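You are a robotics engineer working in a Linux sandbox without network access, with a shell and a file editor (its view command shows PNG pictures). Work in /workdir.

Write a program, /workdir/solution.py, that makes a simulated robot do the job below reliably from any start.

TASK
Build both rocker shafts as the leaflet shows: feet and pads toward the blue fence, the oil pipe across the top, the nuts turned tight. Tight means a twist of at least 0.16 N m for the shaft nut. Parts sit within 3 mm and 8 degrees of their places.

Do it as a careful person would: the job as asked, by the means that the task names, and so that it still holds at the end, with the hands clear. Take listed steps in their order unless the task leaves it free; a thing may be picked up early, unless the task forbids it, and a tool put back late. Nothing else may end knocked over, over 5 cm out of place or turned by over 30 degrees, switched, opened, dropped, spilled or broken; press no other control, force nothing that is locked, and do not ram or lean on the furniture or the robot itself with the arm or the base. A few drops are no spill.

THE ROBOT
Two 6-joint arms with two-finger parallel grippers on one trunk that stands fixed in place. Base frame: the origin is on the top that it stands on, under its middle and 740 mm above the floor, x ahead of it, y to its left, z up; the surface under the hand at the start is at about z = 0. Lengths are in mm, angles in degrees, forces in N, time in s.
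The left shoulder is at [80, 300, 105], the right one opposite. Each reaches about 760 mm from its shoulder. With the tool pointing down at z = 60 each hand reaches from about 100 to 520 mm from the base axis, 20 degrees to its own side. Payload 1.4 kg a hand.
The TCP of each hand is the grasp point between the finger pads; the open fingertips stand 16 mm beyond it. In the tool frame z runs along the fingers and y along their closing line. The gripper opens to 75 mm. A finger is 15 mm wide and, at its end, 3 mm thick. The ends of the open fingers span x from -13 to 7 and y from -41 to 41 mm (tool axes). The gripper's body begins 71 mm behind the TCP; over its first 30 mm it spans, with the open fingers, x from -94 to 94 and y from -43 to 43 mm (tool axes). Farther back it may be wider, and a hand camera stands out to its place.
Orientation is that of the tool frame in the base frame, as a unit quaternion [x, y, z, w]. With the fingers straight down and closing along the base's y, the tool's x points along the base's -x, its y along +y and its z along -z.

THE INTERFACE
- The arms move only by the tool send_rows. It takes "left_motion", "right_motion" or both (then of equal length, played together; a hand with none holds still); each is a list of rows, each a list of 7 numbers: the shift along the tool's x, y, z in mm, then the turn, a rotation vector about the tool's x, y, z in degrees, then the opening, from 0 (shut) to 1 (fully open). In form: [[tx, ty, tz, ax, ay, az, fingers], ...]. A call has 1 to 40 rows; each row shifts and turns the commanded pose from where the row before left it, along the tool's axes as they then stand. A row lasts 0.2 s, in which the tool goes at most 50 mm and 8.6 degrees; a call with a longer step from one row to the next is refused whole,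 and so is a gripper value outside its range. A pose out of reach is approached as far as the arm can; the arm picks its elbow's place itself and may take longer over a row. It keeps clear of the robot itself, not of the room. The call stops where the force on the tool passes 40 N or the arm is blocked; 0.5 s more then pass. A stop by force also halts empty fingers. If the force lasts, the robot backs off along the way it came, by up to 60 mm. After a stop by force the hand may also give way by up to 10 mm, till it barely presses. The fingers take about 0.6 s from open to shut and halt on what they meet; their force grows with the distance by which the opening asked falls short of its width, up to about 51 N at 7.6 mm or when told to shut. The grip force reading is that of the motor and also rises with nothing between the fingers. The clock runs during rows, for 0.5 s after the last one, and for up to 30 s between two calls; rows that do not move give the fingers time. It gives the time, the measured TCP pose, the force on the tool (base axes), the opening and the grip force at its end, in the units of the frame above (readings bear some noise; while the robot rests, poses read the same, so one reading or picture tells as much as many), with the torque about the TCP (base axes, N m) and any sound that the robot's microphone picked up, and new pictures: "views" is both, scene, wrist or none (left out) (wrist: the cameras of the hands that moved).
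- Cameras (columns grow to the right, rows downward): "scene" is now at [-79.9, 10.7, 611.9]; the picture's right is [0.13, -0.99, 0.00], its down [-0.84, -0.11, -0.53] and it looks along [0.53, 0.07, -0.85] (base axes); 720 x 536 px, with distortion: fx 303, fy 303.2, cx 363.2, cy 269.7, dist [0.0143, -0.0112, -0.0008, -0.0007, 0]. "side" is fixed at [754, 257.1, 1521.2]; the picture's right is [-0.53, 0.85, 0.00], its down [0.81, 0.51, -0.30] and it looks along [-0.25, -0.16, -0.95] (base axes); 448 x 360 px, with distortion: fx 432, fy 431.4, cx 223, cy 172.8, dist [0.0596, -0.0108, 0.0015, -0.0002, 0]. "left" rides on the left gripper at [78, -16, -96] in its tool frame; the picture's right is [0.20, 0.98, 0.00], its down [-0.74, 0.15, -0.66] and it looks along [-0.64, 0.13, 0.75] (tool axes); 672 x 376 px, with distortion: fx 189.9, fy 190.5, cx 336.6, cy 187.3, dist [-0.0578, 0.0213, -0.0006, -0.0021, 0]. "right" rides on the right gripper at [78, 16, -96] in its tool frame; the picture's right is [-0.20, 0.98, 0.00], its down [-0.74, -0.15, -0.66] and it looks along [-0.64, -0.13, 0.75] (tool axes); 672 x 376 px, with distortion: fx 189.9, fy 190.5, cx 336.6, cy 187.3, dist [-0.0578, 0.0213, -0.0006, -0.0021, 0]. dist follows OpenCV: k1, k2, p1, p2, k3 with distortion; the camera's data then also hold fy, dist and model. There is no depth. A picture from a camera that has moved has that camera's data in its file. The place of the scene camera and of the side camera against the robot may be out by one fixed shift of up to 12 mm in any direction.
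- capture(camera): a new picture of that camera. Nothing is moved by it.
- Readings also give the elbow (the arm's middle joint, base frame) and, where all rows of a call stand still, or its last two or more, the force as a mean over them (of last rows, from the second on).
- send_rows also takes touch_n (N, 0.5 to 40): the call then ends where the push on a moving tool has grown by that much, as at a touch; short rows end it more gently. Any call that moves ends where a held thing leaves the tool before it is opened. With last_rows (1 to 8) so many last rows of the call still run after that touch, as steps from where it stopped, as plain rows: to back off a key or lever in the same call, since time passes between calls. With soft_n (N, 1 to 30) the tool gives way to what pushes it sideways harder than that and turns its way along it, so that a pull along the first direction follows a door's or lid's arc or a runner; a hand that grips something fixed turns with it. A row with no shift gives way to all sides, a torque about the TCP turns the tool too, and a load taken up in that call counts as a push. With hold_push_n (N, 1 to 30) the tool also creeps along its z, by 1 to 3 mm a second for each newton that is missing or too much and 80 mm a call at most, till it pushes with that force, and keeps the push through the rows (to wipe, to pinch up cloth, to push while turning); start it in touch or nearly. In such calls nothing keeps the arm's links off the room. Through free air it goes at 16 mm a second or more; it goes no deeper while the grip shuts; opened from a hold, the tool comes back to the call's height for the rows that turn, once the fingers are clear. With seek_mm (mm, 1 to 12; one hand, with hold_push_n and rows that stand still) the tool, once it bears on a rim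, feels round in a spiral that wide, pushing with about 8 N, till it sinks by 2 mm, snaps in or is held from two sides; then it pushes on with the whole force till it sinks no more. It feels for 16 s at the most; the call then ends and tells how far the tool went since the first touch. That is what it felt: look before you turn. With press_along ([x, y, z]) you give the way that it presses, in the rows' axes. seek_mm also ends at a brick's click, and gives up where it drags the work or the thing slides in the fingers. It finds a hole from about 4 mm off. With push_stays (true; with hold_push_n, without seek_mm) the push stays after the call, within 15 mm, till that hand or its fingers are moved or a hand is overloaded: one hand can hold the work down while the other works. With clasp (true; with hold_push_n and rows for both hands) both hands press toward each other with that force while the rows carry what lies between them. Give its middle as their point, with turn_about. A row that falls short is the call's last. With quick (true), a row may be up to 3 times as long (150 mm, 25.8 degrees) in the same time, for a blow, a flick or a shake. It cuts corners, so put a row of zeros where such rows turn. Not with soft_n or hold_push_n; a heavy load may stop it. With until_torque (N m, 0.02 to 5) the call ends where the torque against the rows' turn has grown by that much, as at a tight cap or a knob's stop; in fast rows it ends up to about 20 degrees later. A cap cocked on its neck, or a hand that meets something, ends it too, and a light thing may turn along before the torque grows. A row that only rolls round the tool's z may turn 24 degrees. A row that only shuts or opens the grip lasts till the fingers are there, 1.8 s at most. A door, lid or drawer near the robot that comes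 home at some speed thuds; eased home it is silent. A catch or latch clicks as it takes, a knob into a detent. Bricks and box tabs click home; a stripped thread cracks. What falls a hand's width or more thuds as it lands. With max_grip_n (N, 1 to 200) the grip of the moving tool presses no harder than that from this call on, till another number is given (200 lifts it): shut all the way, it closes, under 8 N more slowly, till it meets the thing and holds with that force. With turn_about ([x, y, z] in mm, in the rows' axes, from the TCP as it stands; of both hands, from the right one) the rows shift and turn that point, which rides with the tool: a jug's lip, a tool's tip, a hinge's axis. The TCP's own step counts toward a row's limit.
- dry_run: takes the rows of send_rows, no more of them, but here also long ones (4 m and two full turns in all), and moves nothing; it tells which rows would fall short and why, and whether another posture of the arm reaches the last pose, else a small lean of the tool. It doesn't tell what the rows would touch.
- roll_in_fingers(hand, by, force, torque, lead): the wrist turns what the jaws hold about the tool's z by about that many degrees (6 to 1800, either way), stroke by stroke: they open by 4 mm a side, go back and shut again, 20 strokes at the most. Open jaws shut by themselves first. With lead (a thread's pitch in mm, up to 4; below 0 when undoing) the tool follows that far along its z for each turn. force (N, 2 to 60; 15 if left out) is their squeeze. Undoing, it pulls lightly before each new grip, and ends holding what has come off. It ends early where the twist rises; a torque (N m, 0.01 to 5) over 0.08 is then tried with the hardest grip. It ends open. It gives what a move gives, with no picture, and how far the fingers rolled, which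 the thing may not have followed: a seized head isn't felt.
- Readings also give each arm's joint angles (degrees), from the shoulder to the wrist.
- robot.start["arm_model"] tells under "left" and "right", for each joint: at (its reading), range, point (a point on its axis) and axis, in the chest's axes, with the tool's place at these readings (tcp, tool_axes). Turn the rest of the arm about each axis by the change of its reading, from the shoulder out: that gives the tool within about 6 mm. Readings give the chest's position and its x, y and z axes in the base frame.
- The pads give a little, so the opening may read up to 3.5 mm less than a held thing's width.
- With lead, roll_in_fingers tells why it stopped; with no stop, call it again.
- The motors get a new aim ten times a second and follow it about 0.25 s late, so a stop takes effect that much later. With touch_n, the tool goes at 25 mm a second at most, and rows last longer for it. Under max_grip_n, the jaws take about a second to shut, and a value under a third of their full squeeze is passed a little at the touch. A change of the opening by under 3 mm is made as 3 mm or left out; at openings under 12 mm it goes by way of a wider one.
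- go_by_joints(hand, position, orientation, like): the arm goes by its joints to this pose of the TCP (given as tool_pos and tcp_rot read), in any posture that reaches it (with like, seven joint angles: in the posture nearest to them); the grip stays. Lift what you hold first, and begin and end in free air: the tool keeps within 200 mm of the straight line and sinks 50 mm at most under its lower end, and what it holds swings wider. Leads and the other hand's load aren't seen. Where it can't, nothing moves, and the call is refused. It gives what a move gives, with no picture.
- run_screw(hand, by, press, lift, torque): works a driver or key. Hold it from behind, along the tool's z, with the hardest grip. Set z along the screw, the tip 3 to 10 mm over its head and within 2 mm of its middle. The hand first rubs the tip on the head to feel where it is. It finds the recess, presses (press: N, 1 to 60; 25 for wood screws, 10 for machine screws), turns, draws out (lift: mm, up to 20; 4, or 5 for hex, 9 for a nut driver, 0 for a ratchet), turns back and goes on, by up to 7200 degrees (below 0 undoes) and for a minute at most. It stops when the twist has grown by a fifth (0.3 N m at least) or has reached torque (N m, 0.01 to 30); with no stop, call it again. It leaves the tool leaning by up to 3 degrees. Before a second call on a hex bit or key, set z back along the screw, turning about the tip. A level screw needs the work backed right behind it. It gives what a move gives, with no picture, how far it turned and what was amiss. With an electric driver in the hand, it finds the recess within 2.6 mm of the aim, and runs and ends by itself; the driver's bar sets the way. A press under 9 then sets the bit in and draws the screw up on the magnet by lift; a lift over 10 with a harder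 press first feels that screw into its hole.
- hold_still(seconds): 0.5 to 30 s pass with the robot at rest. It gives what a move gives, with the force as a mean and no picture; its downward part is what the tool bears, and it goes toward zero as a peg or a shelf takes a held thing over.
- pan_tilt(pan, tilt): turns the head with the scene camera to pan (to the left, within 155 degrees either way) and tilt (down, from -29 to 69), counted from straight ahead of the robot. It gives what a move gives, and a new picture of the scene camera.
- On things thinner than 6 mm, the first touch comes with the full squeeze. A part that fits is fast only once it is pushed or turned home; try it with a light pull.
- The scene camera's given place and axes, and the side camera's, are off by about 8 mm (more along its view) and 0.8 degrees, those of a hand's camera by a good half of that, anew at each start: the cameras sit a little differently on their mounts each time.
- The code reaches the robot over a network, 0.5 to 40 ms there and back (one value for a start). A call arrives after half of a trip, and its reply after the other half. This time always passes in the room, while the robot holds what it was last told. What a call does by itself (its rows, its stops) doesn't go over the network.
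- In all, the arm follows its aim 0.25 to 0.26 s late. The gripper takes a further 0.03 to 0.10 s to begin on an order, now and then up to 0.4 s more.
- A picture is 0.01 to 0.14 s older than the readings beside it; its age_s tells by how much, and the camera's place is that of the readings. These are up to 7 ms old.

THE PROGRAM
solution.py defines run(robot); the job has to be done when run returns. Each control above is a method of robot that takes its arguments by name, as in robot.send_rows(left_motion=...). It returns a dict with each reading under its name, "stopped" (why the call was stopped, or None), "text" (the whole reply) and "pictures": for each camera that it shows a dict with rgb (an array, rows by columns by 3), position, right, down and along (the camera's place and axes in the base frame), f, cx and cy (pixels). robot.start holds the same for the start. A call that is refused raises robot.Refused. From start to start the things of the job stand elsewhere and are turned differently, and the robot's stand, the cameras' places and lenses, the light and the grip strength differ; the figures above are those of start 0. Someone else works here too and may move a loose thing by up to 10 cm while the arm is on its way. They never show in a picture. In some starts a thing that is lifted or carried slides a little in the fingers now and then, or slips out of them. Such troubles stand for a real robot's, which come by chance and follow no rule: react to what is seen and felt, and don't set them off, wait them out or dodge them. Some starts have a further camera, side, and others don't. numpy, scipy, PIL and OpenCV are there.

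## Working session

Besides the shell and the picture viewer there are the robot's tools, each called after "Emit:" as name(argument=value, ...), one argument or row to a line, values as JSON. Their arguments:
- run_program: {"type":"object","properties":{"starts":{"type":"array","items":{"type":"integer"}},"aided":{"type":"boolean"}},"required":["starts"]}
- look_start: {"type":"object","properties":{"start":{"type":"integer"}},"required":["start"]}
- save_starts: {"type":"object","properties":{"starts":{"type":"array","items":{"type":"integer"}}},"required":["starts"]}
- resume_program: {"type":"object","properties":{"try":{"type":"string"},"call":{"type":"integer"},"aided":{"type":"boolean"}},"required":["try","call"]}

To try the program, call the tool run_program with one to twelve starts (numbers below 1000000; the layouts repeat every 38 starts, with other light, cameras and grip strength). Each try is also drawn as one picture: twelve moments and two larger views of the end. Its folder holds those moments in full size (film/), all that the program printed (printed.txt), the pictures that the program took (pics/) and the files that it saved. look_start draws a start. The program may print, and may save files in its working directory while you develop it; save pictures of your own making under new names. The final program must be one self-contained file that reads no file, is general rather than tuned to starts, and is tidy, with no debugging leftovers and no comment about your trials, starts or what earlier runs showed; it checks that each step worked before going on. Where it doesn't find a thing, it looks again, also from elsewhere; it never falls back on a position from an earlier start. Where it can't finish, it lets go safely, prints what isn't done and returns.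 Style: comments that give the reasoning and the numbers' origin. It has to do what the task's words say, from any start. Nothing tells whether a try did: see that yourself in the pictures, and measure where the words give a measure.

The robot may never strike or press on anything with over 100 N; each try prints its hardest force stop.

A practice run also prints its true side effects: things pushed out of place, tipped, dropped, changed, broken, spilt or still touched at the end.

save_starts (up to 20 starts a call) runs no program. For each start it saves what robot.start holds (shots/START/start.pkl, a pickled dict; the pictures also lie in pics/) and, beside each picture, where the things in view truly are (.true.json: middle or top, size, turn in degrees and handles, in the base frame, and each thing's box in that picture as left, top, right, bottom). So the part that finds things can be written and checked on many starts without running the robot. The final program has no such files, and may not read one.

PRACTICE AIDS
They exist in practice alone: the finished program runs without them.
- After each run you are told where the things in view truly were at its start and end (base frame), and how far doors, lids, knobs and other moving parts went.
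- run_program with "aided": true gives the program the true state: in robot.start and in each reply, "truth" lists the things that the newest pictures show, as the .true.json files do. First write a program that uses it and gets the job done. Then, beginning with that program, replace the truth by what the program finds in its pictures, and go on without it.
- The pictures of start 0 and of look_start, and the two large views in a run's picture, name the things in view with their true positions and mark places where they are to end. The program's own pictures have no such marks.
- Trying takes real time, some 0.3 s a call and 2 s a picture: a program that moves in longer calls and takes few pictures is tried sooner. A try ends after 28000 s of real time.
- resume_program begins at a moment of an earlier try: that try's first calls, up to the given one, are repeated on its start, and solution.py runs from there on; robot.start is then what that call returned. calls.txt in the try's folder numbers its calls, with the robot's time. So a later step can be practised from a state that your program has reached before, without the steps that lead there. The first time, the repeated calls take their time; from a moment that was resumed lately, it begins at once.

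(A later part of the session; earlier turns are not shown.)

```bash
cd /workdir; ls; ls dev src; wc -l src/*; cat dev/t33.py; cat dev/mk2.sh
```

```text
dev
pics
runs
shots
solution.py
src
start0
v
dev:
all.sh
allt.pkl
arms.pkl
ba.py
base.py
cal1.py
cal2.py
cal3.py
cal4.py
cal5.py
cal6.py
cal7.py
cal8.py
cal9.py
calls.py
cam.py
ctx.sh
det.pkl
e1.py
e10.py
e11.py
e12.py
e13.py
e14.py
e15.py
e16.py
e17.py
e18.py
e19.py
e2.py
e20.py
e3.py
e4.py
e5.py
e6.py
e7.py
e8.py
e9.py
ed.py
edge.py
entries.py
fing.pkl
fing1.py
fix1.py
fix2.py
fix3.py
fixtures.pkl
h.py
keep.py
keep10.py
keep2.py
keep3.py
keep4.py
keep5.py
keep6.py
keep7.py
keep8.py
keep9.py
kin.py
lag.py
layouts.py
lib.py
loads.py
mk.sh
mk2.sh
mon.sh
mont.py
notes.txt
parts1.py
px
sh.py
short.py
sim.py
slips.py
sv.py
sw.py
t1.py
t10.py
t11.py
t12.py
t13.py
t14.py
t15.py
t16.py
t17.py
t18.py
t19.py
t2.py
t20.py
t21.py
t22.py
t23.py
t24.py
t25.py
t26.py
t27.py
t28.py
t3.py
t30.py
t31.py
t32.py
t33.py
t34.py
t35.py
t36.py
t4.py
t5.py
t6.py
t7.py
t8.py
t9.py
t_fix.py
t_kin.py

src:
a_geometry.py
b_shapes.py
c_parts.py
d_vision.py
e_room.py
f_arm.py
g_plan.py
h_find.py
i_moves.py
j_job.py
   254 src/a_geometry.py
   146 src/b_shapes.py
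   187 src/c_parts.py
   262 src/d_vision.py
   228 src/e_room.py
   230 src/f_arm.py
   237 src/g_plan.py
   312 src/h_find.py
   295 src/i_moves.py
   524 src/j_job.py
  2675 total
from lib import *
exec(compile(open('h.py').read(),'h.py','exec'))
j=restore(None,'030_start115',867)
for x in (116.5,110,104,98):
  p=Part(NUT,flat(x,336.3,0,90),1.3); room=j.room(j.bench.parts[0] if j.bench.parts else None); P=Pinches(p)
  for a in j.arms.values():
        t=time.time(); m,T,w=best_drag(a.chain,room,p); pm=(P.marks+visit_marks(a.chain,room,p.frame@P.tools,P.gaps)).max()
        if np.isfinite(m):
            W=p.frame@T; print(p.frame[:2,3],a.hand,'pinch %.1f mark %.1f'%(pm,m),'tip',place(T,FINGERS[:4,:3]).mean(0),'z row',W[2,:3],'way',w,'fall %.1f'%(lowest(W,FINGERS[FINGERS[:,2]==1])-lowest(W,FINGERS[:4])),'q',a.chain.solve(W),'%.1fs'%(time.time()-t))
        else: print(p.frame[:2,3],a.hand,'none',pm)
#!/bin/bash
cat /workdir/src/[a-y]_*.py "$@" > /workdir/solution.py
```

```bash
cd /workdir; cat src/g_plan.py
```

```text
# ----------------------------------------------------------------------------
# Choosing holds. A part stays level, so one hold has to do both where it lies and where it goes.
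# ----------------------------------------------------------------------------
HOVER = 45.0        # the hand looks at a part from this far over its hold
OVER_STUD = STUD_TOP + 14
SPARE = 20.0        # the fingers open this much wider than the part to take it
LET_GO = 7.0        # and this much to let it go next to the fence
NUT_SPARE = 12.0    # and this much to swing round a nut's corners
DRAG = 60.0         # how far a part is dragged at a time
PASSING_GAP = 42.0  # the opening with which they pass either side of a hub


def above(tools, height):
    """These poses, raised in the plane between the fingers, so that they pass the part."""
    way = (0, 0, 1) - tools[..., 2, 1:2] * tools[..., :3, 1]
    return shifted(tools, height * way / way[..., 2:])


def hover(tools, height=HOVER):
    """Over these poses, and a little toward the hand, so that a far reach grows no farther."""
    return shifted(above(tools, height), -height / 3 * tools[..., :3, 2] * (1, 1, 0))


def comfort(chain, room, tools, gap):
    """A mark for each of the tool's poses: -inf where it is out of reach or too near something."""
    q = chain.solve(tools)
    marks = np.minimum(leeway(q), 14) / 2
    good = marks > 1
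    marks[~good] = -np.inf
    if good.any():
        bulk = room.bulk(chain, q[good])
        tips = room.tips(chain, tools[good], finger_balls(gap[good] if np.ndim(gap) else gap), bench=False)
        marks[good] += np.where((bulk > 5) & (tips > 1.5),
                                np.minimum(bulk, 25) / 2.5 + np.minimum(tips, 8), -np.inf)
        marks[good] -= room.dislike(chain, tools[good])
    return marks


def visit_marks(chain, room, tools, gap):
    """How well the hand comes down to these poses."""
    marks = comfort(chain, room, tools, gap)
    good = np.isfinite(marks)
    marks[good] = np.minimum(marks[good], comfort(chain, room, hover(tools[good]), gap[good] if np.ndim(gap) else gap))
    return marks


def bench_marks(chain, room, kind, frames, wanted=None):
    """marks[frame, turn, hold]: how well the hand takes the part there, or sets it down."""
    frames = frames[:, None] @ flat(0, 0, 0, kind.turns)
    marks = np.full(frames.shape[:2] + (len(kind.holds),), -np.inf)
    for k in np.flatnonzero(np.isfinite(wanted)) if wanted is not None else range(len(kind.holds)):
        hold = kind.holds[k]
        low = visit_marks(chain, room, hold.at(frames.reshape(-1, 4, 4)), hold.width + SPARE)
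        marks[..., k] = low.reshape(frames.shape[:2]) - hold.awkward
    return marks


def shaft_marks(chain, room, kind, seat):
    """marks[turn, hold] for putting a part on its seat, and how far over it the hand must let go.

    The fence and the shaft's top keep the gripper from the lower seats; the part slides the rest.
    """
    heights = np.r_[np.arange(OVER_STUD - seat[2, 3], 0, -4.0), 0]
    marks = np.full((len(kind.turns), len(kind.holds)), -np.inf)
    drops = np.zeros(marks.shape)
    for (i, yaw), (k, hold) in product(enumerate(kind.turns), enumerate(kind.holds)):
        tools = seat @ flat(0, 0, heights, yaw) @ hold.tool
        reach = leeway(chain.solve(tools)).min() if hold.pitch >= 20 else 0
        if reach < 3:
            continue
        clear = np.isfinite(comfort(chain, room, tools, hold.width + LET_GO))
        last = np.argmin(np.r_[clear, False]) - 1
        # The part must be well on the shaft by then; the pipe and the nuts go all the way.
        if last >= 0 and heights[last] <= max(0, SHOULDER_Z - 25 - seat[2, 3]):
            drops[i, k] = heights[last]
            # A steep hand sees the part and the stud from above, not edge on. A rocker that is held
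            # aslant brushes the fingers as it falls, and turns.
            marks[i, k] = (min(reach, 12) - 0.25 * heights[last] - 0.3 * hold.pitch
                           - 1.5 * hold.awkward ** 2 * (heights[last] > 0) - room.dislike(chain, tools[0]))
    return marks, drops


def stand_off(tools):
    """These poses, drawn back level from the shaft."""
    return shifted(tools, -35 * turn(2, heading_of(tools))[..., 0])


def squaring(seat):
    """Ways to push a rocker true: the poses in which both fingertips touch its front, either side of
    the hub, those to start from, and the opening."""
    back = np.c_[FINGER_BACK, 0 * FINGER_Z, FINGER_Z]
    tools = []
    for rot in attitude(90, np.arange(25, 60, 5.0)):
        # The tips reach 9 mm down the rocker's side, which stands 8.7 mm before the shaft.
        edge = back @ rot.T
        reach = np.interp(edge[0, 2] + np.array([0, 9]), edge[:, 2], edge[:, 1]).max()
        tools.append(seat @ pose(rot, (0, -8.7 - reach, 5 - edge[0, 2])))
    return np.array(tools), shifted(np.array(tools), -12 * seat[:3, 1]), PASSING_GAP


def pressing(seat, kind, along):
    """The same to press a part down, with the fingertips astride the shaft, along mm beyond its axis."""
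    heading, pitch = (grid.ravel() for grid in np.meshgrid(np.arange(30, 151, 15.0), np.arange(25, 60, 5.0)))
    rots = attitude(heading, pitch)
    tools = seat @ pose(rots, (0, 0, kind.height) + along * turn(2, heading)[..., 0]
                        - rots @ (FINGER_FACE, 0, FINGER_Z[0]))
    # From as high as it can hang, but not from where the tips could land on the shaft's shoulder.
    rise = np.clip(SHOULDER_Z - 3 - seat[2, 3] - kind.height, 14, 50)
    return tools, shifted(tools, (0, 0, rise)), 2 * SHAFT_RADIUS + 3.4


def best_of(marks):
    """The highest mark and its indices."""
    return (marks.max(), *np.unravel_index(marks.argmax(), marks.shape))


def widest_swing(chain, room, seat):
    """The hold on a nut that can turn it farthest in one stroke: its mark, the hold and the headings."""
    headings = np.arange(-60, 241, 5.0)
    best = (-np.inf, None, None)
    for hold in NUT.holds[1:]:
        marks = np.min([comfort(chain, room, seat @ flat(0, 0, z, headings) @ hold.tool, hold.width + NUT_SPARE)
                        for z in (0, 12, OVER_STUD - seat[2, 3])], 0)
        for count in (23, 21, 13, 11):      # strokes of 110, 100, 60 or 50 degrees
            spans = np.lib.stride_tricks.sliding_window_view(marks, count).min(1)
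            mark = spans.max() + 0.6 * count - 0.2 * hold.pitch
            if mark > best[0]:
                best = (mark, hold, headings[[spans.argmax() + count - 1, spans.argmax()]])
    return best


PADS = np.array([(x, side * 0.01, z, 0) for side in (-1, 1) for x in (3, -3) for z in (14.5, 9)])


class Pinches:
    """Rough holds on a part as it lies, drawn at random. They only have to shift it on the bench, so
    the hand may lean any way and come skewed: the closing fingers turn the part square.

    tools are the tool's poses in the part's frame before the fingers close, held those after it.
    """

    def __init__(self, part, count=40000):
        kind, draw = part.kind, np.random.default_rng(0)
        x, y, z, heading, roll, width = kind.pinches[draw.integers(len(kind.pinches), size=count)].T
        lines = flat(0, 0, 0, draw.choice(kind.turns, count)) @ flat(x, y, z, heading) @ pose(turn(0, roll))
        skews = draw.normal(size=(count, 3)) * (15, 0, 35) * draw.random((count, 1))
        square = lines @ nudge(np.c_[0 * skews, skews]) @ inv(lines)
        tools = part.frame @ square @ lines @ pose(at=(0, 0, 0), rot=turn(1, draw.uniform(0, 360, count)) @ turn(
            2, draw.choice((0, 180), count))) @ pose(at=(0, 0, -10))
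        down = tools[:, 2, 2] < -0.5
        tools, square, skews, width, off = tools[down], square[down], skews[down], width[down], np.hypot(x, y)[down]
        gaps = np.minimum(width + draw.choice((12, 20, 36), len(width)), FULL_GAP)
        ground = max(0, lowest(part.frame, kind.balls)) + draw.uniform(0.5, 3, len(width))
        tools = inv(part.frame) @ above(tools, np.maximum(0, ground - finger_height(tools, gaps))[:, None])
        # How deep the pads of the shallower finger would be in the part, 4 mm on from the touch.
        bite = -kind.gaps(carried(tools, finger_balls(width - 8, PADS))).reshape(-1, 2, 4).min(2).max(1)
        k = np.flatnonzero(bite > 1.4)[:5000]
        clear = np.min([kind.gaps(carried(tools[k], finger_balls(gaps[k], balls))).min(1)
                        for balls in np.array_split(FINGERS, 8)], 0)
        marks = (np.minimum(clear - 6, 0) + 2 * np.minimum(bite[k] - 3.5, 0) - np.abs(skews[k]) @ (0.15, 0, 0.12)
                 - off[k] / 20)
        k, self.marks = k[clear > 2], marks[clear > 2]
        self.tools, self.held, self.gaps = tools[k], inv(square[k]) @ tools[k], gaps[k]


def finger_height(tools, gaps):
    return lowest(tools, FINGERS) - gaps / 2 * np.abs(tools[:, 2, 1])


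def best_shift(chain, room, part, pinches, spots, onward):
    """The best way to bring a part to one of the spots, whose marks are onward: its mark, the pinch's
    number and the part's pose as it is let go.

    A part that has tipped over is put down as nearly upright as the hand can, and falls the rest.
    """
    draw = np.random.default_rng(0)
    taken = pinches.marks + visit_marks(chain, room, part.frame @ pinches.tools, pinches.gaps)
    if not np.isfinite(taken).any() or not len(spots):
        return -np.inf, None, None
    k = draw.choice(np.flatnonzero(np.isfinite(taken)), 30000)
    tilts = draw.uniform(0, lean_of(part.frame), len(k))
    axes = turn(2, draw.uniform(0, 360, len(k)))[..., 0]
    rests = nudge(np.c_[0 * axes, axes * tilts[:, None]])
    rests[:, 2, 3] -= lowest(rests, part.kind.balls)
    drops = np.maximum(0, 0.5 - finger_height(rests @ pinches.held[k], pinches.gaps[k]))
    rests[:, 2, 3] += drops
    tools, costs = rests @ pinches.held[k], 0.3 * tilts + 0.5 * drops
    fit = (lowest(tools, body_balls(chain.hand)) > 7) & (tools[:, 2, 2] < -0.25) & (np.abs(tools[:, 2, 1]) < 0.85)
    n = draw.choice(np.argsort(np.where(fit, costs - taken[k], np.inf))[:np.clip(fit.sum(), 1, 1000)], 8000)
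    j = draw.integers(len(spots), size=len(n))
    goals = spots[j] @ flat(0, 0, 0, draw.choice(part.kind.turns, len(n))) @ rests[n]
    stages = np.array([taken[k[n]], visit_marks(chain, room, goals @ pinches.held[k[n]], pinches.gaps[k[n]]),
                       onward[j]])
    mark, best = best_of(stages.min(0) + 0.1 * stages.sum(0) - costs[n])
    return mark, k[n[best]], goals[best]


def ease(room, points):
    """A mark for places on the bench: with room round them, and neither near an arm nor far from both."""
    gaps = room.gaps(np.c_[points[:, :2], 0 * points[:, :2]], bench=False)
    reach = np.min([norm(points - base, axis=1) for base in BASE.values()], 0)
    return np.minimum(gaps, 100) / 20 - np.abs(reach - 330) / 30


def best_drag(chain, room, part, count=200000):
    """The best way to drag a part that can't be gripped where it lies: the shut fingers reach over one
    of its edges, bear on it and draw back. Gives a mark, the tool's pose in the part's frame, and the way."""
    kind, draw = part.kind, np.random.default_rng(0)
    balls = carried(part.frame, kind.balls)
    middle = balls[:, :3].mean(0)
    # The tips go beyond an outer edge or into a bore: x, y, the top's height, and how far on at least and most.
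    hooks = [(x, y, z + size, 7, 15) for x, y, z, size in balls if z > middle[2] - 0.1]
    if lean_of(part.frame) < 1:
        hooks += [(*(part.frame @ (x, 0, kind.height, 1))[:3], 0, bore - 5) for x, bore in kind.bores] * len(hooks)
    edges, headings = draw.choice(hooks, count), draw.uniform(0, 360, count)
    ahead = turn(2, headings)[..., 0]
    tips = edges[:, :3] + ahead * draw.uniform(edges[:, 3:4], edges[:, 4:]) + (0, 0, 6)
    # Rolled on its side, with the camera out of the way, the hand can lie flatter and reaches farther.
    rots = attitude(headings, draw.uniform(0, 68, count)) @ turn(2, draw.uniform(0, 360, count))
    tools, ways = pose(rots, tips - rots @ FINGERS[:4, :3].mean(0)), -DRAG * ahead
    k = np.flatnonzero(leeway(chain.solve(tools)) > 2)
    k = k[(norm(tips[k, None, :2] - balls[:, :2], axis=2) - balls[:, 3]).min(1) > 2.5][:15000]
    k = k[np.isfinite(comfort(chain, room, tools[k], 0))][:2000]
    if not len(k):
        return -np.inf, None, None
    tools, ways, arms = tools[k], ways[k], middle - edges[k, :3]
    marks = np.min([comfort(chain, Room([]), shifted(tools, (0, 0, -6)), 0), visit_marks(chain, room, tools, 0),
                    visit_marks(chain, room, shifted(tools, ways), 0)], 0)
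    marks[kind.gaps(carried(inv(part.frame) @ tools, FINGERS)).min(1) < 0] = -np.inf
    # Wanted: fingers whose underside falls steeply, a pull in line with the part's middle, a free way.
    fall = lowest(tools, FINGERS[FINGERS[:, 2] == 1]) - lowest(tools, FINGERS[:4])
    swept = room.gaps(carried(pose(at=np.linspace(0, 1, 4)[:, None, None] * ways), balls[::2]), bench=False)
    mark, best = best_of(marks / 2 + 2 * np.minimum(fall, 7) - np.abs(np.cross(arms, ahead[k])[:, 2]) / 5
                         + np.minimum(swept.min((0, 2)), 4) + 3 * ease(room, middle + ways))
    return mark, inv(part.frame) @ tools[best], ways[best]
```

```bash
cd /workdir; cat src/a_geometry.py src/e_room.py
```

```text
from collections import Counter
from contextlib import suppress
from copy import copy
from itertools import product
from operator import itemgetter

import cv2
import numpy as np
from scipy.sparse.csgraph import dijkstra
from scipy.spatial.transform import Rotation

# ----------------------------------------------------------------------------
# Geometry. Poses are 4 x 4 matrices; lengths are in mm and angles in degrees.
# ----------------------------------------------------------------------------
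inv = np.linalg.inv
norm = np.linalg.norm


def pose(rot=None, at=(0, 0, 0)):
    rot = np.eye(3) if rot is None else np.asarray(rot)
    at = np.asarray(at, float)
    out = np.zeros(np.broadcast_shapes(rot.shape[:-2], at.shape[:-1]) + (4, 4))
    out[..., :3, :3], out[..., :3, 3], out[..., 3, 3] = rot, at, 1
    return out


def turn(axis, angle):
    """Rotation(s) about the axis 0, 1 or 2."""
    a = np.radians(angle)
    i, j = (axis + 1) % 3, (axis + 2) % 3
    out = np.zeros(np.shape(a) + (3, 3))
    out[..., axis, axis] = 1
    out[..., i, i] = out[..., j, j] = np.cos(a)
    out[..., j, i], out[..., i, j] = np.sin(a), -np.sin(a)
    return out


def flat(x, y, z=0.0, yaw=0.0):
    """The pose of something that lies level."""
    return pose(turn(2, yaw), np.stack(np.broadcast_arrays(x, y, z), -1))


def nudge(v):
    """The pose of a shift v[:3] and a rotation vector v[3:]."""
    v = np.asarray(v, float)
    return pose(Rotation.from_rotvec(v[..., 3:], degrees=True).as_matrix(), v[..., :3])


def rotvec(rot):
    return Rotation.from_matrix(rot).as_rotvec(degrees=True)


def six(frame):
    """The inverse of nudge."""
    return np.concatenate([frame[..., :3, 3], rotvec(frame[..., :3, :3])], -1)


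def place(frame, points):
    """Points of a frame (or of a stack of frames) in the frame above it."""
    return points @ np.swapaxes(frame[..., :3, :3], -1, -2) + frame[..., None, :3, 3]


def shifted(frame, by):
    out = frame.copy()
    out[..., :3, 3] += by
    return out


def slid(frame, x, y, yaw):
    """The frame, shifted over the bench and turned about the upright through its origin."""
    spot = pose(at=frame[:3, 3])
    return spot @ flat(x, y, 0, yaw) @ inv(spot) @ frame


def lowest(frames, balls):
    """The height of the lowest of a frame's balls (x, y, z, radius)."""
    return (frames[..., 2, :3] @ balls[:, :3].T - balls[:, 3]).min(-1) + frames[..., 2, 3]


def yaw_of(frame):
    return np.degrees(np.arctan2(frame[..., 1, 0] - frame[..., 0, 1],
                                 frame[..., 0, 0] + frame[..., 1, 1]))


def lean_of(frame):
    return np.degrees(np.arccos(np.clip(frame[..., 2, 2], -1, 1)))


def wrap(angle, period=360.0):
    return (angle + period / 2) % period - period / 2


def attitude(heading, pitch):
    """Fingers down, then swung toward the heading by pitch: the closing line stays level."""
    return turn(2, heading) @ turn(1, 180.0 - np.asarray(pitch))


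def heading_of(tool):
    """The way that the hand faces; the closing line lies across it."""
    return np.degrees(np.arctan2(-tool[..., 0, 1], tool[..., 1, 1]))


def between(a, b, steps):
    """Poses on the straight way from a (left out) to b."""
    t = np.arange(1, steps + 1)[:, None] / steps
    swing = Rotation.from_rotvec(t * rotvec(a[:3, :3].T @ b[:3, :3]), degrees=True)
    return pose(a[:3, :3] @ swing.as_matrix(), a[:3, 3] + t * (b[:3, 3] - a[:3, 3]))


# ----------------------------------------------------------------------------
# The arm's kinematics, with the lengths that robot.start["arm_model"] gives.
# Joints: base yaw, shoulder, elbow, wrist pitch, wrist yaw, roll; the same signs for both arms.
# ----------------------------------------------------------------------------
SIDE = {"left": 1, "right": -1}
OTHER = {"left": "right", "right": "left"}
BASE = {hand: np.array([60.0, 300.0 * side, 0.0]) for hand, side in SIDE.items()}
SHOULDER = (20.0, 105.0)            # out from the base axis, and up
UPPER_ARM, FOREARM, WRIST = 264.0, 252.2, 74.0
FOREARM_CRANK = 13.76               # the forearm's line against the elbow's reading
TCP_FROM_WRIST = np.array([43.95, 0.0, 166.3])   # the fingers stand off the roll axis
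JOINT_LOW = np.array([-148.0, -88, 2, -88, -88, -118])
JOINT_HIGH = np.array([148.0, 118, 175, 88, 88, 118])


def links(hand, q):
    """The shoulder, elbow and wrist points and the tool's pose for joint angles q[..., 6]."""
    q = np.asarray(q, float)
    yaw = turn(2, q[..., 0])

    def along(angle, length):
        return (yaw @ turn(1, angle))[..., 2] * length

    shoulder = BASE[hand] + yaw @ np.array([SHOULDER[0], 0, SHOULDER[1]])
    elbow = shoulder + along(q[..., 1], UPPER_ARM)
    wrist = elbow + along(q[..., 1] + q[..., 2] - FOREARM_CRANK, FOREARM)
    pitch = q[..., 1:4].sum(-1)
    pivot = wrist + along(pitch, WRIST)
    rot = yaw @ turn(1, pitch) @ turn(0, q[..., 4]) @ turn(2, q[..., 5])
    return shoulder, elbow, wrist, pivot, pose(rot, pivot + rot @ TCP_FROM_WRIST)


def forward(hand, q):
    return links(hand, q)[-1]


def inverse(hand, tool):
    """Joint angles for tool poses; out of reach the elbow comes out stretched."""
    rot = tool[..., :3, :3]
    pivot = tool[..., :3, 3] - rot @ TCP_FROM_WRIST - BASE[hand]
    yaw = np.degrees(np.arctan2(pivot[..., 1], pivot[..., 0]))
    local = turn(2, -yaw) @ rot
    pitch = np.degrees(np.arctan2(local[..., 0, 2], local[..., 2, 2])) % 360
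    side = -np.degrees(np.arcsin(np.clip(local[..., 1, 2], -1, 1)))
    roll = np.degrees(np.arctan2(local[..., 1, 0], local[..., 1, 1]))
    radius = np.hypot(pivot[..., 0], pivot[..., 1])
    out = radius - SHOULDER[0] - WRIST * np.sin(np.radians(pitch))
    up = pivot[..., 2] - SHOULDER[1] - WRIST * np.cos(np.radians(pitch))
    cosine = (out ** 2 + up ** 2 - UPPER_ARM ** 2 - FOREARM ** 2) / (2 * UPPER_ARM * FOREARM)
    bend = np.arccos(np.clip(cosine, -1, 1))
    lean = np.degrees(np.arctan2(out, up)
                      - np.arctan2(FOREARM * np.sin(bend), UPPER_ARM + FOREARM * np.cos(bend)))
    elbow = np.degrees(bend) + FOREARM_CRANK
    return np.stack([yaw, lean, elbow, pitch - lean - elbow, side, roll], -1)


def leeway(q):
    """How many degrees the joints keep from the nearest limit."""
    angles = np.radians([q[..., 1], q[..., 1] + q[..., 2] - FOREARM_CRANK, q[..., 1:4].sum(-1)])
    radius = SHOULDER[0] + np.tensordot([UPPER_ARM, FOREARM, WRIST], np.sin(angles), 1)
    # A stretched elbow and a wrist over the base axis are singular, so they count as limits. So does
    # the fold of elbow and wrist from which dry_run tells that the arm would meet itself.
    return np.min([np.minimum(q - JOINT_LOW, JOINT_HIGH - q).min(-1), q[..., 2] - FOREARM_CRANK - 12,
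                   (radius - 50) / 4, 167 - q[..., 2] - q[..., 3] / 2], 0)


def gravity_levers(hand, q):
    """What gravity does at each joint, from rough link weights (in kg m)."""
    q = np.asarray(q, float)
    shoulder, elbow, wrist, pivot, tool = links(hand, q)
    yaw = turn(2, q[..., 0])
    across = yaw[..., 1]
    grip = pivot + tool[..., :3, :3] @ np.array([5.0, 0, 70])
    masses = [(1.4, (shoulder + elbow) / 2), (1.0, (elbow + wrist) / 2), (0.4, wrist),
              (0.4, pivot), (0.7, grip)]
    joints = [(shoulder, across, 0), (elbow, across, 1), (wrist, across, 3),
              (pivot, (yaw @ turn(1, q[..., 1:4].sum(-1)))[..., 0], 4), (pivot, tool[..., :3, 2], 4)]
    out = [sum(m * (np.cross(at - point, [0, 0, -1]) * axis).sum(-1) for m, at in masses[first:])
           for point, axis, first in joints]
    return np.stack([0 * out[0]] + out, -1) / 1000


# Roughly how many mm the fingertips travel for a degree of each joint.
JOINT_TRAVEL = np.array([7.0, 8, 7, 4.5, 3.2, 1.5])


class Chain:
    """Where an arm truly is for given joint readings: a Kalman filter fed by its own camera.

    The state is the base's error (6), the joints' offsets (6), their give under gravity (6), a
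    shift of the tool (3) and a local rest (6) that fades as the arm moves on. The spreads are
    those of fits to many views of the fixture; the wrist's offsets are by far the largest.
    """
    SPREAD = np.array([12, 12, 6, 0.6, 0.6, 2, 0.1, 0.3, 0.3, 3, 2, 4, 0.01, 0.2, 0.2, 2, 2, 2,
                       2, 1, 4, 0.6, 0.6, 0.6, 0.15, 0.15, 0.15])
    GIVE = np.array([0, 0.35, 0.2, 3, 4, 0])     # degrees per kg m
    LOCAL = slice(21, 27)

    def __init__(self, hand):
        self.hand = hand
        self.state, self.covariance = np.zeros(len(self.SPREAD)), np.diag(self.SPREAD ** 2)

    def parts(self, q, state):
        """The base's correction, the joints' errors and the tool's correction."""
        base = pose(at=BASE[self.hand]) @ nudge(state[..., :6]) @ pose(at=-BASE[self.hand])
        errors = state[..., 6:12] + (self.GIVE + state[..., 12:18]) * gravity_levers(self.hand, q)
        return base, errors, pose(at=state[..., 18:21]) @ nudge(state[..., self.LOCAL])

    def links(self, q):
        """The links in the arm's own frame, and that frame."""
        base, errors, tip = self.parts(q, self.state)
        *points, tool = links(self.hand, q + errors)
        return (*points, tool @ tip, base)

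    def tool(self, q, state=None):
        base, errors, tip = self.parts(q, self.state if state is None else state)
        return base @ forward(self.hand, q + errors) @ tip

    def solve(self, tool):
        """The joint readings that bring the tool to these poses."""
        base, _, tip = self.parts(np.zeros(6), self.state)
        true = inverse(self.hand, inv(base) @ tool @ inv(tip))
        return true - self.parts(true - self.state[6:12], self.state)[1]

    def slopes(self, q):
        return six(inv(self.tool(q)) @ self.tool(q, self.state + 0.01 * np.eye(len(self.state)))).T / 0.01

    def doubt(self, q):
        """The covariance of the tool's pose, as a nudge."""
        slopes = self.slopes(q)
        return slopes @ self.covariance @ slopes.T

    def learn(self, q, found, covariance):
        """Take in a picture's verdict: the tool's nudge and the covariance that is left of doubt."""
        doubt = self.doubt(q)
        gain = self.covariance @ self.slopes(q).T @ inv(doubt)
        self.state = self.state + gain @ found
        self.covariance = self.covariance - gain @ (doubt - covariance) @ gain.T

    def moved(self, distance):
        keep = np.ones(len(self.state))
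        keep[self.LOCAL] = np.exp(-distance / 200)
        self.state = self.state * keep
        self.covariance = (self.covariance * np.outer(keep, keep)
                           + np.diag((1 - keep ** 2) * self.SPREAD ** 2))


# ----------------------------------------------------------------------------
# The room: what the arms must keep clear of, and ways through it.
# ----------------------------------------------------------------------------
def block(frame, x0, x1, y0, y1, top, radius=0.0):
    """Something that stands on the bench: a rectangle of the frame, widened by radius."""
    x, y, _ = place(frame, np.array([[(x0 + x1) / 2, (y0 + y1) / 2, 0]]))[0]
    yaw = np.radians(yaw_of(frame))
    return (x, y, np.cos(yaw), np.sin(yaw), (x1 - x0) / 2, (y1 - y0) / 2, radius, top)


def post(x, y, radius, top):
    return (x, y, 1.0, 0.0, 0.0, 0.0, radius, top)


def corner_gap(a, b):
    """The signed distance from a corner, for points that lie a and b outside its two faces."""
    return np.hypot(np.maximum(a, 0), np.maximum(b, 0)) + np.minimum(np.maximum(a, b), 0)


def block_gaps(blocks, balls):
    """The distance from the nearest block for each of balls[..., (x, y, z, radius)]."""
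    x, y, z, size = (np.ascontiguousarray(balls[..., k], np.float32) for k in range(4))
    gaps = np.full(x.shape, 99.0, np.float32)
    if not x.size:
        return gaps
    low, high, lowest = [(v - size).min() for v in (x, y)], [(v + size).max() for v in (x, y)], (z - size).min()
    for bx, by, cos, sin, half_x, half_y, radius, top in np.array(blocks, np.float32):
        reach = half_x + half_y + radius + 40
        if lowest > top + 40 or not (low[0] - reach < bx < high[0] + reach
                                     and low[1] - reach < by < high[1] + reach):
            continue
        u = np.abs((x - bx) * cos + (y - by) * sin) - half_x
        v = np.abs((y - by) * cos - (x - bx) * sin) - half_y
        gaps = np.minimum(gaps, corner_gap(corner_gap(u, v) - radius, z - top) - size)
    return gaps


def shut_fingers():
    """Both fingers as small balls (x, y, z, radius) along their edges, in the tool frame."""
    balls = []
    for z in (14.5, 8, 1, -7, -16, -25, -34, -43, -52, -61, -70):
        thick = np.interp(-z, [*-FINGER_Z, 52], [*FINGER_THICK, 28]) - 1.5
        back = np.interp(-z, [*-FINGER_Z, 70], [*FINGER_BACK, -90]) + 1.5
        face = FINGER_FACE - 1
        section = [(face, thick), (back, 1.5 + 0.05 * (16 - z))]
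        if z < 5:
            section += [(face, 1.5), ((face + back) / 2, 0.5 * thick + 2)]
        if z < -20:
            section += [(face, thick / 2), (0.75 * face + 0.25 * back, 0.75 * thick + 1),
                        (0.25 * face + 0.75 * back, 0.25 * thick + 3)]
        balls += [(x, side * y, z, 1.5) for x, y in section for side in (-1, 1)]
    return np.array(balls)


FINGERS = shut_fingers()


def finger_balls(gap, balls=FINGERS):
    """Balls of the shut fingers at this opening, or at each of these openings."""
    return balls + np.sign(balls[:, 1:2]) * np.multiply.outer(gap, [[0, 0.5, 0, 0]])


def body_balls(hand):
    """The gripper's body (x from -94 to 8, y within 43, from z = -71 back), camera and wrist."""
    camera = nominal_mount(hand)[:3, 3]
    balls = [(x, y, -84, 14) for x in (-80, -61, -43, -24, -6) for y in (-30, -10, 10, 30)]
    balls += [(x, 0, -76, 12) for x in range(-78, 0, 14)]       # the fingers' drive, between them
    balls += [(-44.5, 0, z, r) for z, r in ((-122, 48), (-150, 38), (-175, 38))]
    balls += [(*camera, 21)] + [(x, camera[1] * x / 78, -108, 13) for x in (18, 38, 58)]
    return np.array(balls, float)


def carried(frames, balls):
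    """Balls of a frame (or of a stack of frames) in the frame above it."""
    at = place(frames, balls[..., :3])
    return np.concatenate([at, np.broadcast_to(balls[..., 3:], at.shape[:-1] + (1,))], -1)


def arm_balls(chain, q):
    """The gripper's body, then the links, in the arm's own frame."""
    shoulder, elbow, wrist, pivot, tool, _ = chain.links(q)
    # The motor of the wrist's yaw stands out along that joint's axis.
    motor = pivot + 80 / WRIST * np.cross(pivot - wrist, turn(2, q[:, 0])[..., 1])
    crank = elbow - 60 * (turn(2, q[:, 0]) @ turn(1, q[:, 1] + q[:, 2]))[..., 0]    # where the forearm begins
    arm = [np.c_[a + t * (b - a), np.full(len(a), r)] for a, b, r, shares in (
        (shoulder, elbow, 45, (0.25, 0.5, 0.75, 1)), (crank, wrist, 42, (0, 0.25, 0.5, 0.75, 1)),
        (elbow, wrist, 42, (0.17, 0.33, 0.5, 0.67, 0.83)),
        (wrist, pivot, 38, (0.5, 1)), (pivot, motor, 36, (0.6, 1))) for t in shares]
    return np.concatenate([carried(tool, body_balls(chain.hand)), np.stack(arm, 1)], 1)


def segment_gaps(a, b, balls):
    """The distances of balls[n, m] from the segments a[n] to b[n]."""
    along, offset = (b - a)[:, None], balls[..., :3] - a[:, None]
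    share = np.clip((offset * along).sum(-1) / (along ** 2).sum(-1), 0, 1)
    return norm(offset - share[..., None] * along, axis=-1) - balls[..., 3]


PARKING = {hand: np.array([100.0 * side, -10, 100, 85, 0, 0]) for hand, side in SIDE.items()}   # turned aside
RAISED = np.array([0.0, -30, 90, 85, 0, 0])     # the hand 280 mm up, and all within 215 mm of the base axis
MAST = [post(0, 0, 35, 700), post(0, 0, 50, 75)]
TRUNK = MAST + [post(*base[:2], 48, 140) for base in BASE.values()]
# The robot won't let a hand come as near to the arms' bases as it could; these bounds are dry_run's.
KEEP_OUT = [b for base in BASE.values()
            for b in (post(*base[:2], 60, 140), block(pose(at=base), -20, 20, -83, 83, 66, 28))]


def parked_gaps(hand, balls):
    """The distance from the upper arm of this parked arm, and from its shoulder's motor."""
    shoulder, elbow = links(hand, PARKING[hand][None])[:2]
    x, y, z = np.moveaxis(balls[..., :3] - shoulder, -1, 0)
    return np.minimum(segment_gaps(shoulder, elbow, balls) - 50,
                      corner_gap(np.abs(x) - 62, np.hypot(y, z) - 42) - balls[..., 3])


class Room:
    """Blocks on the bench. big(balls) tells the distance from the large things round it, and
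    setbacks are the (hand, pose) pairs from which something has gone wrong."""

    def __init__(self, blocks, big=None, setbacks=()):
        self.blocks, self.big, self.setbacks = list(blocks), big, setbacks

    def dislike(self, chain, tools):
        """What is taken off the mark of poses within about 30 mm and 20 degrees of a setback."""
        offs = [six(inv(tool) @ tools) / (30, 30, 30, 20, 20, 20)
                for hand, tool in self.setbacks if hand == chain.hand]
        return sum(8 * np.exp(-(off ** 2).sum(-1)) for off in offs)

    def gaps(self, balls, bench=True):
        gaps = block_gaps(self.blocks, balls)
        if self.big is not None:
            gaps = np.minimum(gaps, self.big(balls))
        return np.minimum(gaps, balls[..., 2] - balls[..., 3]) if bench else gaps

    def bulk(self, chain, q):
        """How far the gripper's body and the arm keep from the room and from the robot."""
        shoulder, elbow, *_, base = chain.links(q)
        every = arm_balls(chain, q)
        body = every[:, :len(body_balls(chain.hand))]
        other = OTHER[chain.hand]
        own = np.minimum(block_gaps(KEEP_OUT, body), segment_gaps(shoulder, elbow, body) - 50)
        return np.minimum(own.min(1), np.min([
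            self.gaps(carried(base, every)), block_gaps(MAST + [post(*BASE[other][:2], 56, 140)], every),
            parked_gaps(other, every)], (0, 2)))

    def tips(self, chain, tool, balls, bench=True):
        """How far the fingers, or what they hold, keep from the room and from the robot."""
        balls = carried(tool, balls)
        own = carried(inv(chain.links(np.zeros(6))[-1]), balls)
        return np.min([self.gaps(balls, bench), block_gaps(MAST + KEEP_OUT, own),
                       parked_gaps(OTHER[chain.hand], own) - 6], (0, -1))

    def clearance(self, chain, q, balls):
        return np.minimum(self.bulk(chain, q), self.tips(chain, chain.tool(q), balls))


def joint_line(a, b, step):
    steps = int(norm((b - a) * JOINT_TRAVEL) / step) + 1
    return a + (b - a) * np.arange(steps + 1)[:, None] / steps


def find_way(room, chain, start, goal, balls, margin=22.0):
    """Joint postures from start to goal with clear straight joint moves between them, or None.

    Near an end that is itself closer than the margin, the way need only open out from it.
    """
    ends = np.array([start, goal])
    end_gaps = room.clearance(chain, ends, balls)

    def clear(a, b):
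        line = joint_line(a, b, 12)
        apart = norm((line[:, None] - ends) * JOINT_TRAVEL, axis=2)
        need = np.minimum((end_gaps - 1 + 0.12 * np.maximum(apart - 15, 0)).min(1), margin)
        return leeway(line).min() > min(0, leeway(ends).min() - 1) and all(
            (room.clearance(chain, line[part], balls) >= need[part]).all()
            for part in (slice(1, None, 4), slice(None)))

    if clear(start, goal):
        return [start, goal]
    # Stops on the way: the ends raised and drawn in, and postures scattered round the direct line.
    draw = np.random.default_rng(0)
    stops = [q + (0, -back, back - lift - fold, fold, 0, 0) for q in (start, (start + goal) / 2, goal)
             for back in (0, 12, 28) for lift in (0, 10, 22, 38) for fold in (0, -15)]
    stops += [np.r_[q[0], bent, q[4:]] for q in np.linspace(start, goal, 6)
              for bent in (RAISED[1:4], (-12, 85, 75), (5, 60, 70), (20, 45, 55))]
    stops += list(start + draw.random((160, 1)) * (goal - start) + (0, -12, -5, -5, 0, 0)
                  + draw.normal(size=(160, 6)) * (22, 20, 20, 18, 15, 25))
    stops = np.clip(stops, JOINT_LOW + (3, 45, 28, 3, 3, 3), JOINT_HIGH - 3)
    stops = stops[(room.clearance(chain, stops, balls) > margin + 4) & (leeway(stops) > 2)]
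    nodes = np.vstack([ends, stops])
    lengths = norm((nodes[:, None] - nodes) * JOINT_TRAVEL, axis=2)
    lengths = 20 + lengths + lengths ** 2 / 300     # short legs are the likelier to be clear
    checked = set()
    for _ in range(1500):   # the shortest way so far is checked, and blocked legs are struck out
        total, before = dijkstra(lengths, indices=0, return_predecessors=True)
        if not np.isfinite(total[1]):
            break
        way = [1]
        while way[-1]:
            way.append(before[way[-1]])
        blocked = [leg for leg in zip(way, way[1:]) if leg not in checked and not clear(*nodes[list(leg)])]
        checked.update(zip(way, way[1:]))
        for leg in blocked:
            lengths[leg] = lengths[leg[::-1]] = np.inf
        if not blocked:
            stops, way = list(nodes[way]), [start]
            while len(stops) > 1:   # stops that aren't needed are left out
                k = next((k for k in range(len(stops) - 2) if clear(way[-1], stops[k])), len(stops) - 2)
                way.append(stops[k])
                stops = stops[:k + 1]
            return way
    return None


def fixture_blocks(fixture):
    """The plate and its bolts, the fence with the ribs behind it (as steps), the shafts' blocks."""
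    x0, x1, y0, y1, _, top = FENCE
    return ([block(fixture, *PLATE[:4], PLATE[5]), block(fixture, x0, x1, y0, y1, top)]
            + [block(fixture, x, x, y, y, 22, 8.5) for x in BOLT_X for y in BOLT_Y]
            + [block(fixture, x0, x1, y0, y, z) for y, z in ((46, 125), (57, 92), (68, 58))]
            + [block(fixture, x + BLOCK[0], x + BLOCK[1], *BLOCK[2:4], SEAT_Z) for x in SHAFT_X])


def shaft_blocks(fixture, x):
    return [block(fixture, x, x, 0, 0, SHOULDER_Z, SHAFT_RADIUS),
            block(fixture, x, x, 0, 0, STUD_TOP, STUD_RADIUS + 1)]
```

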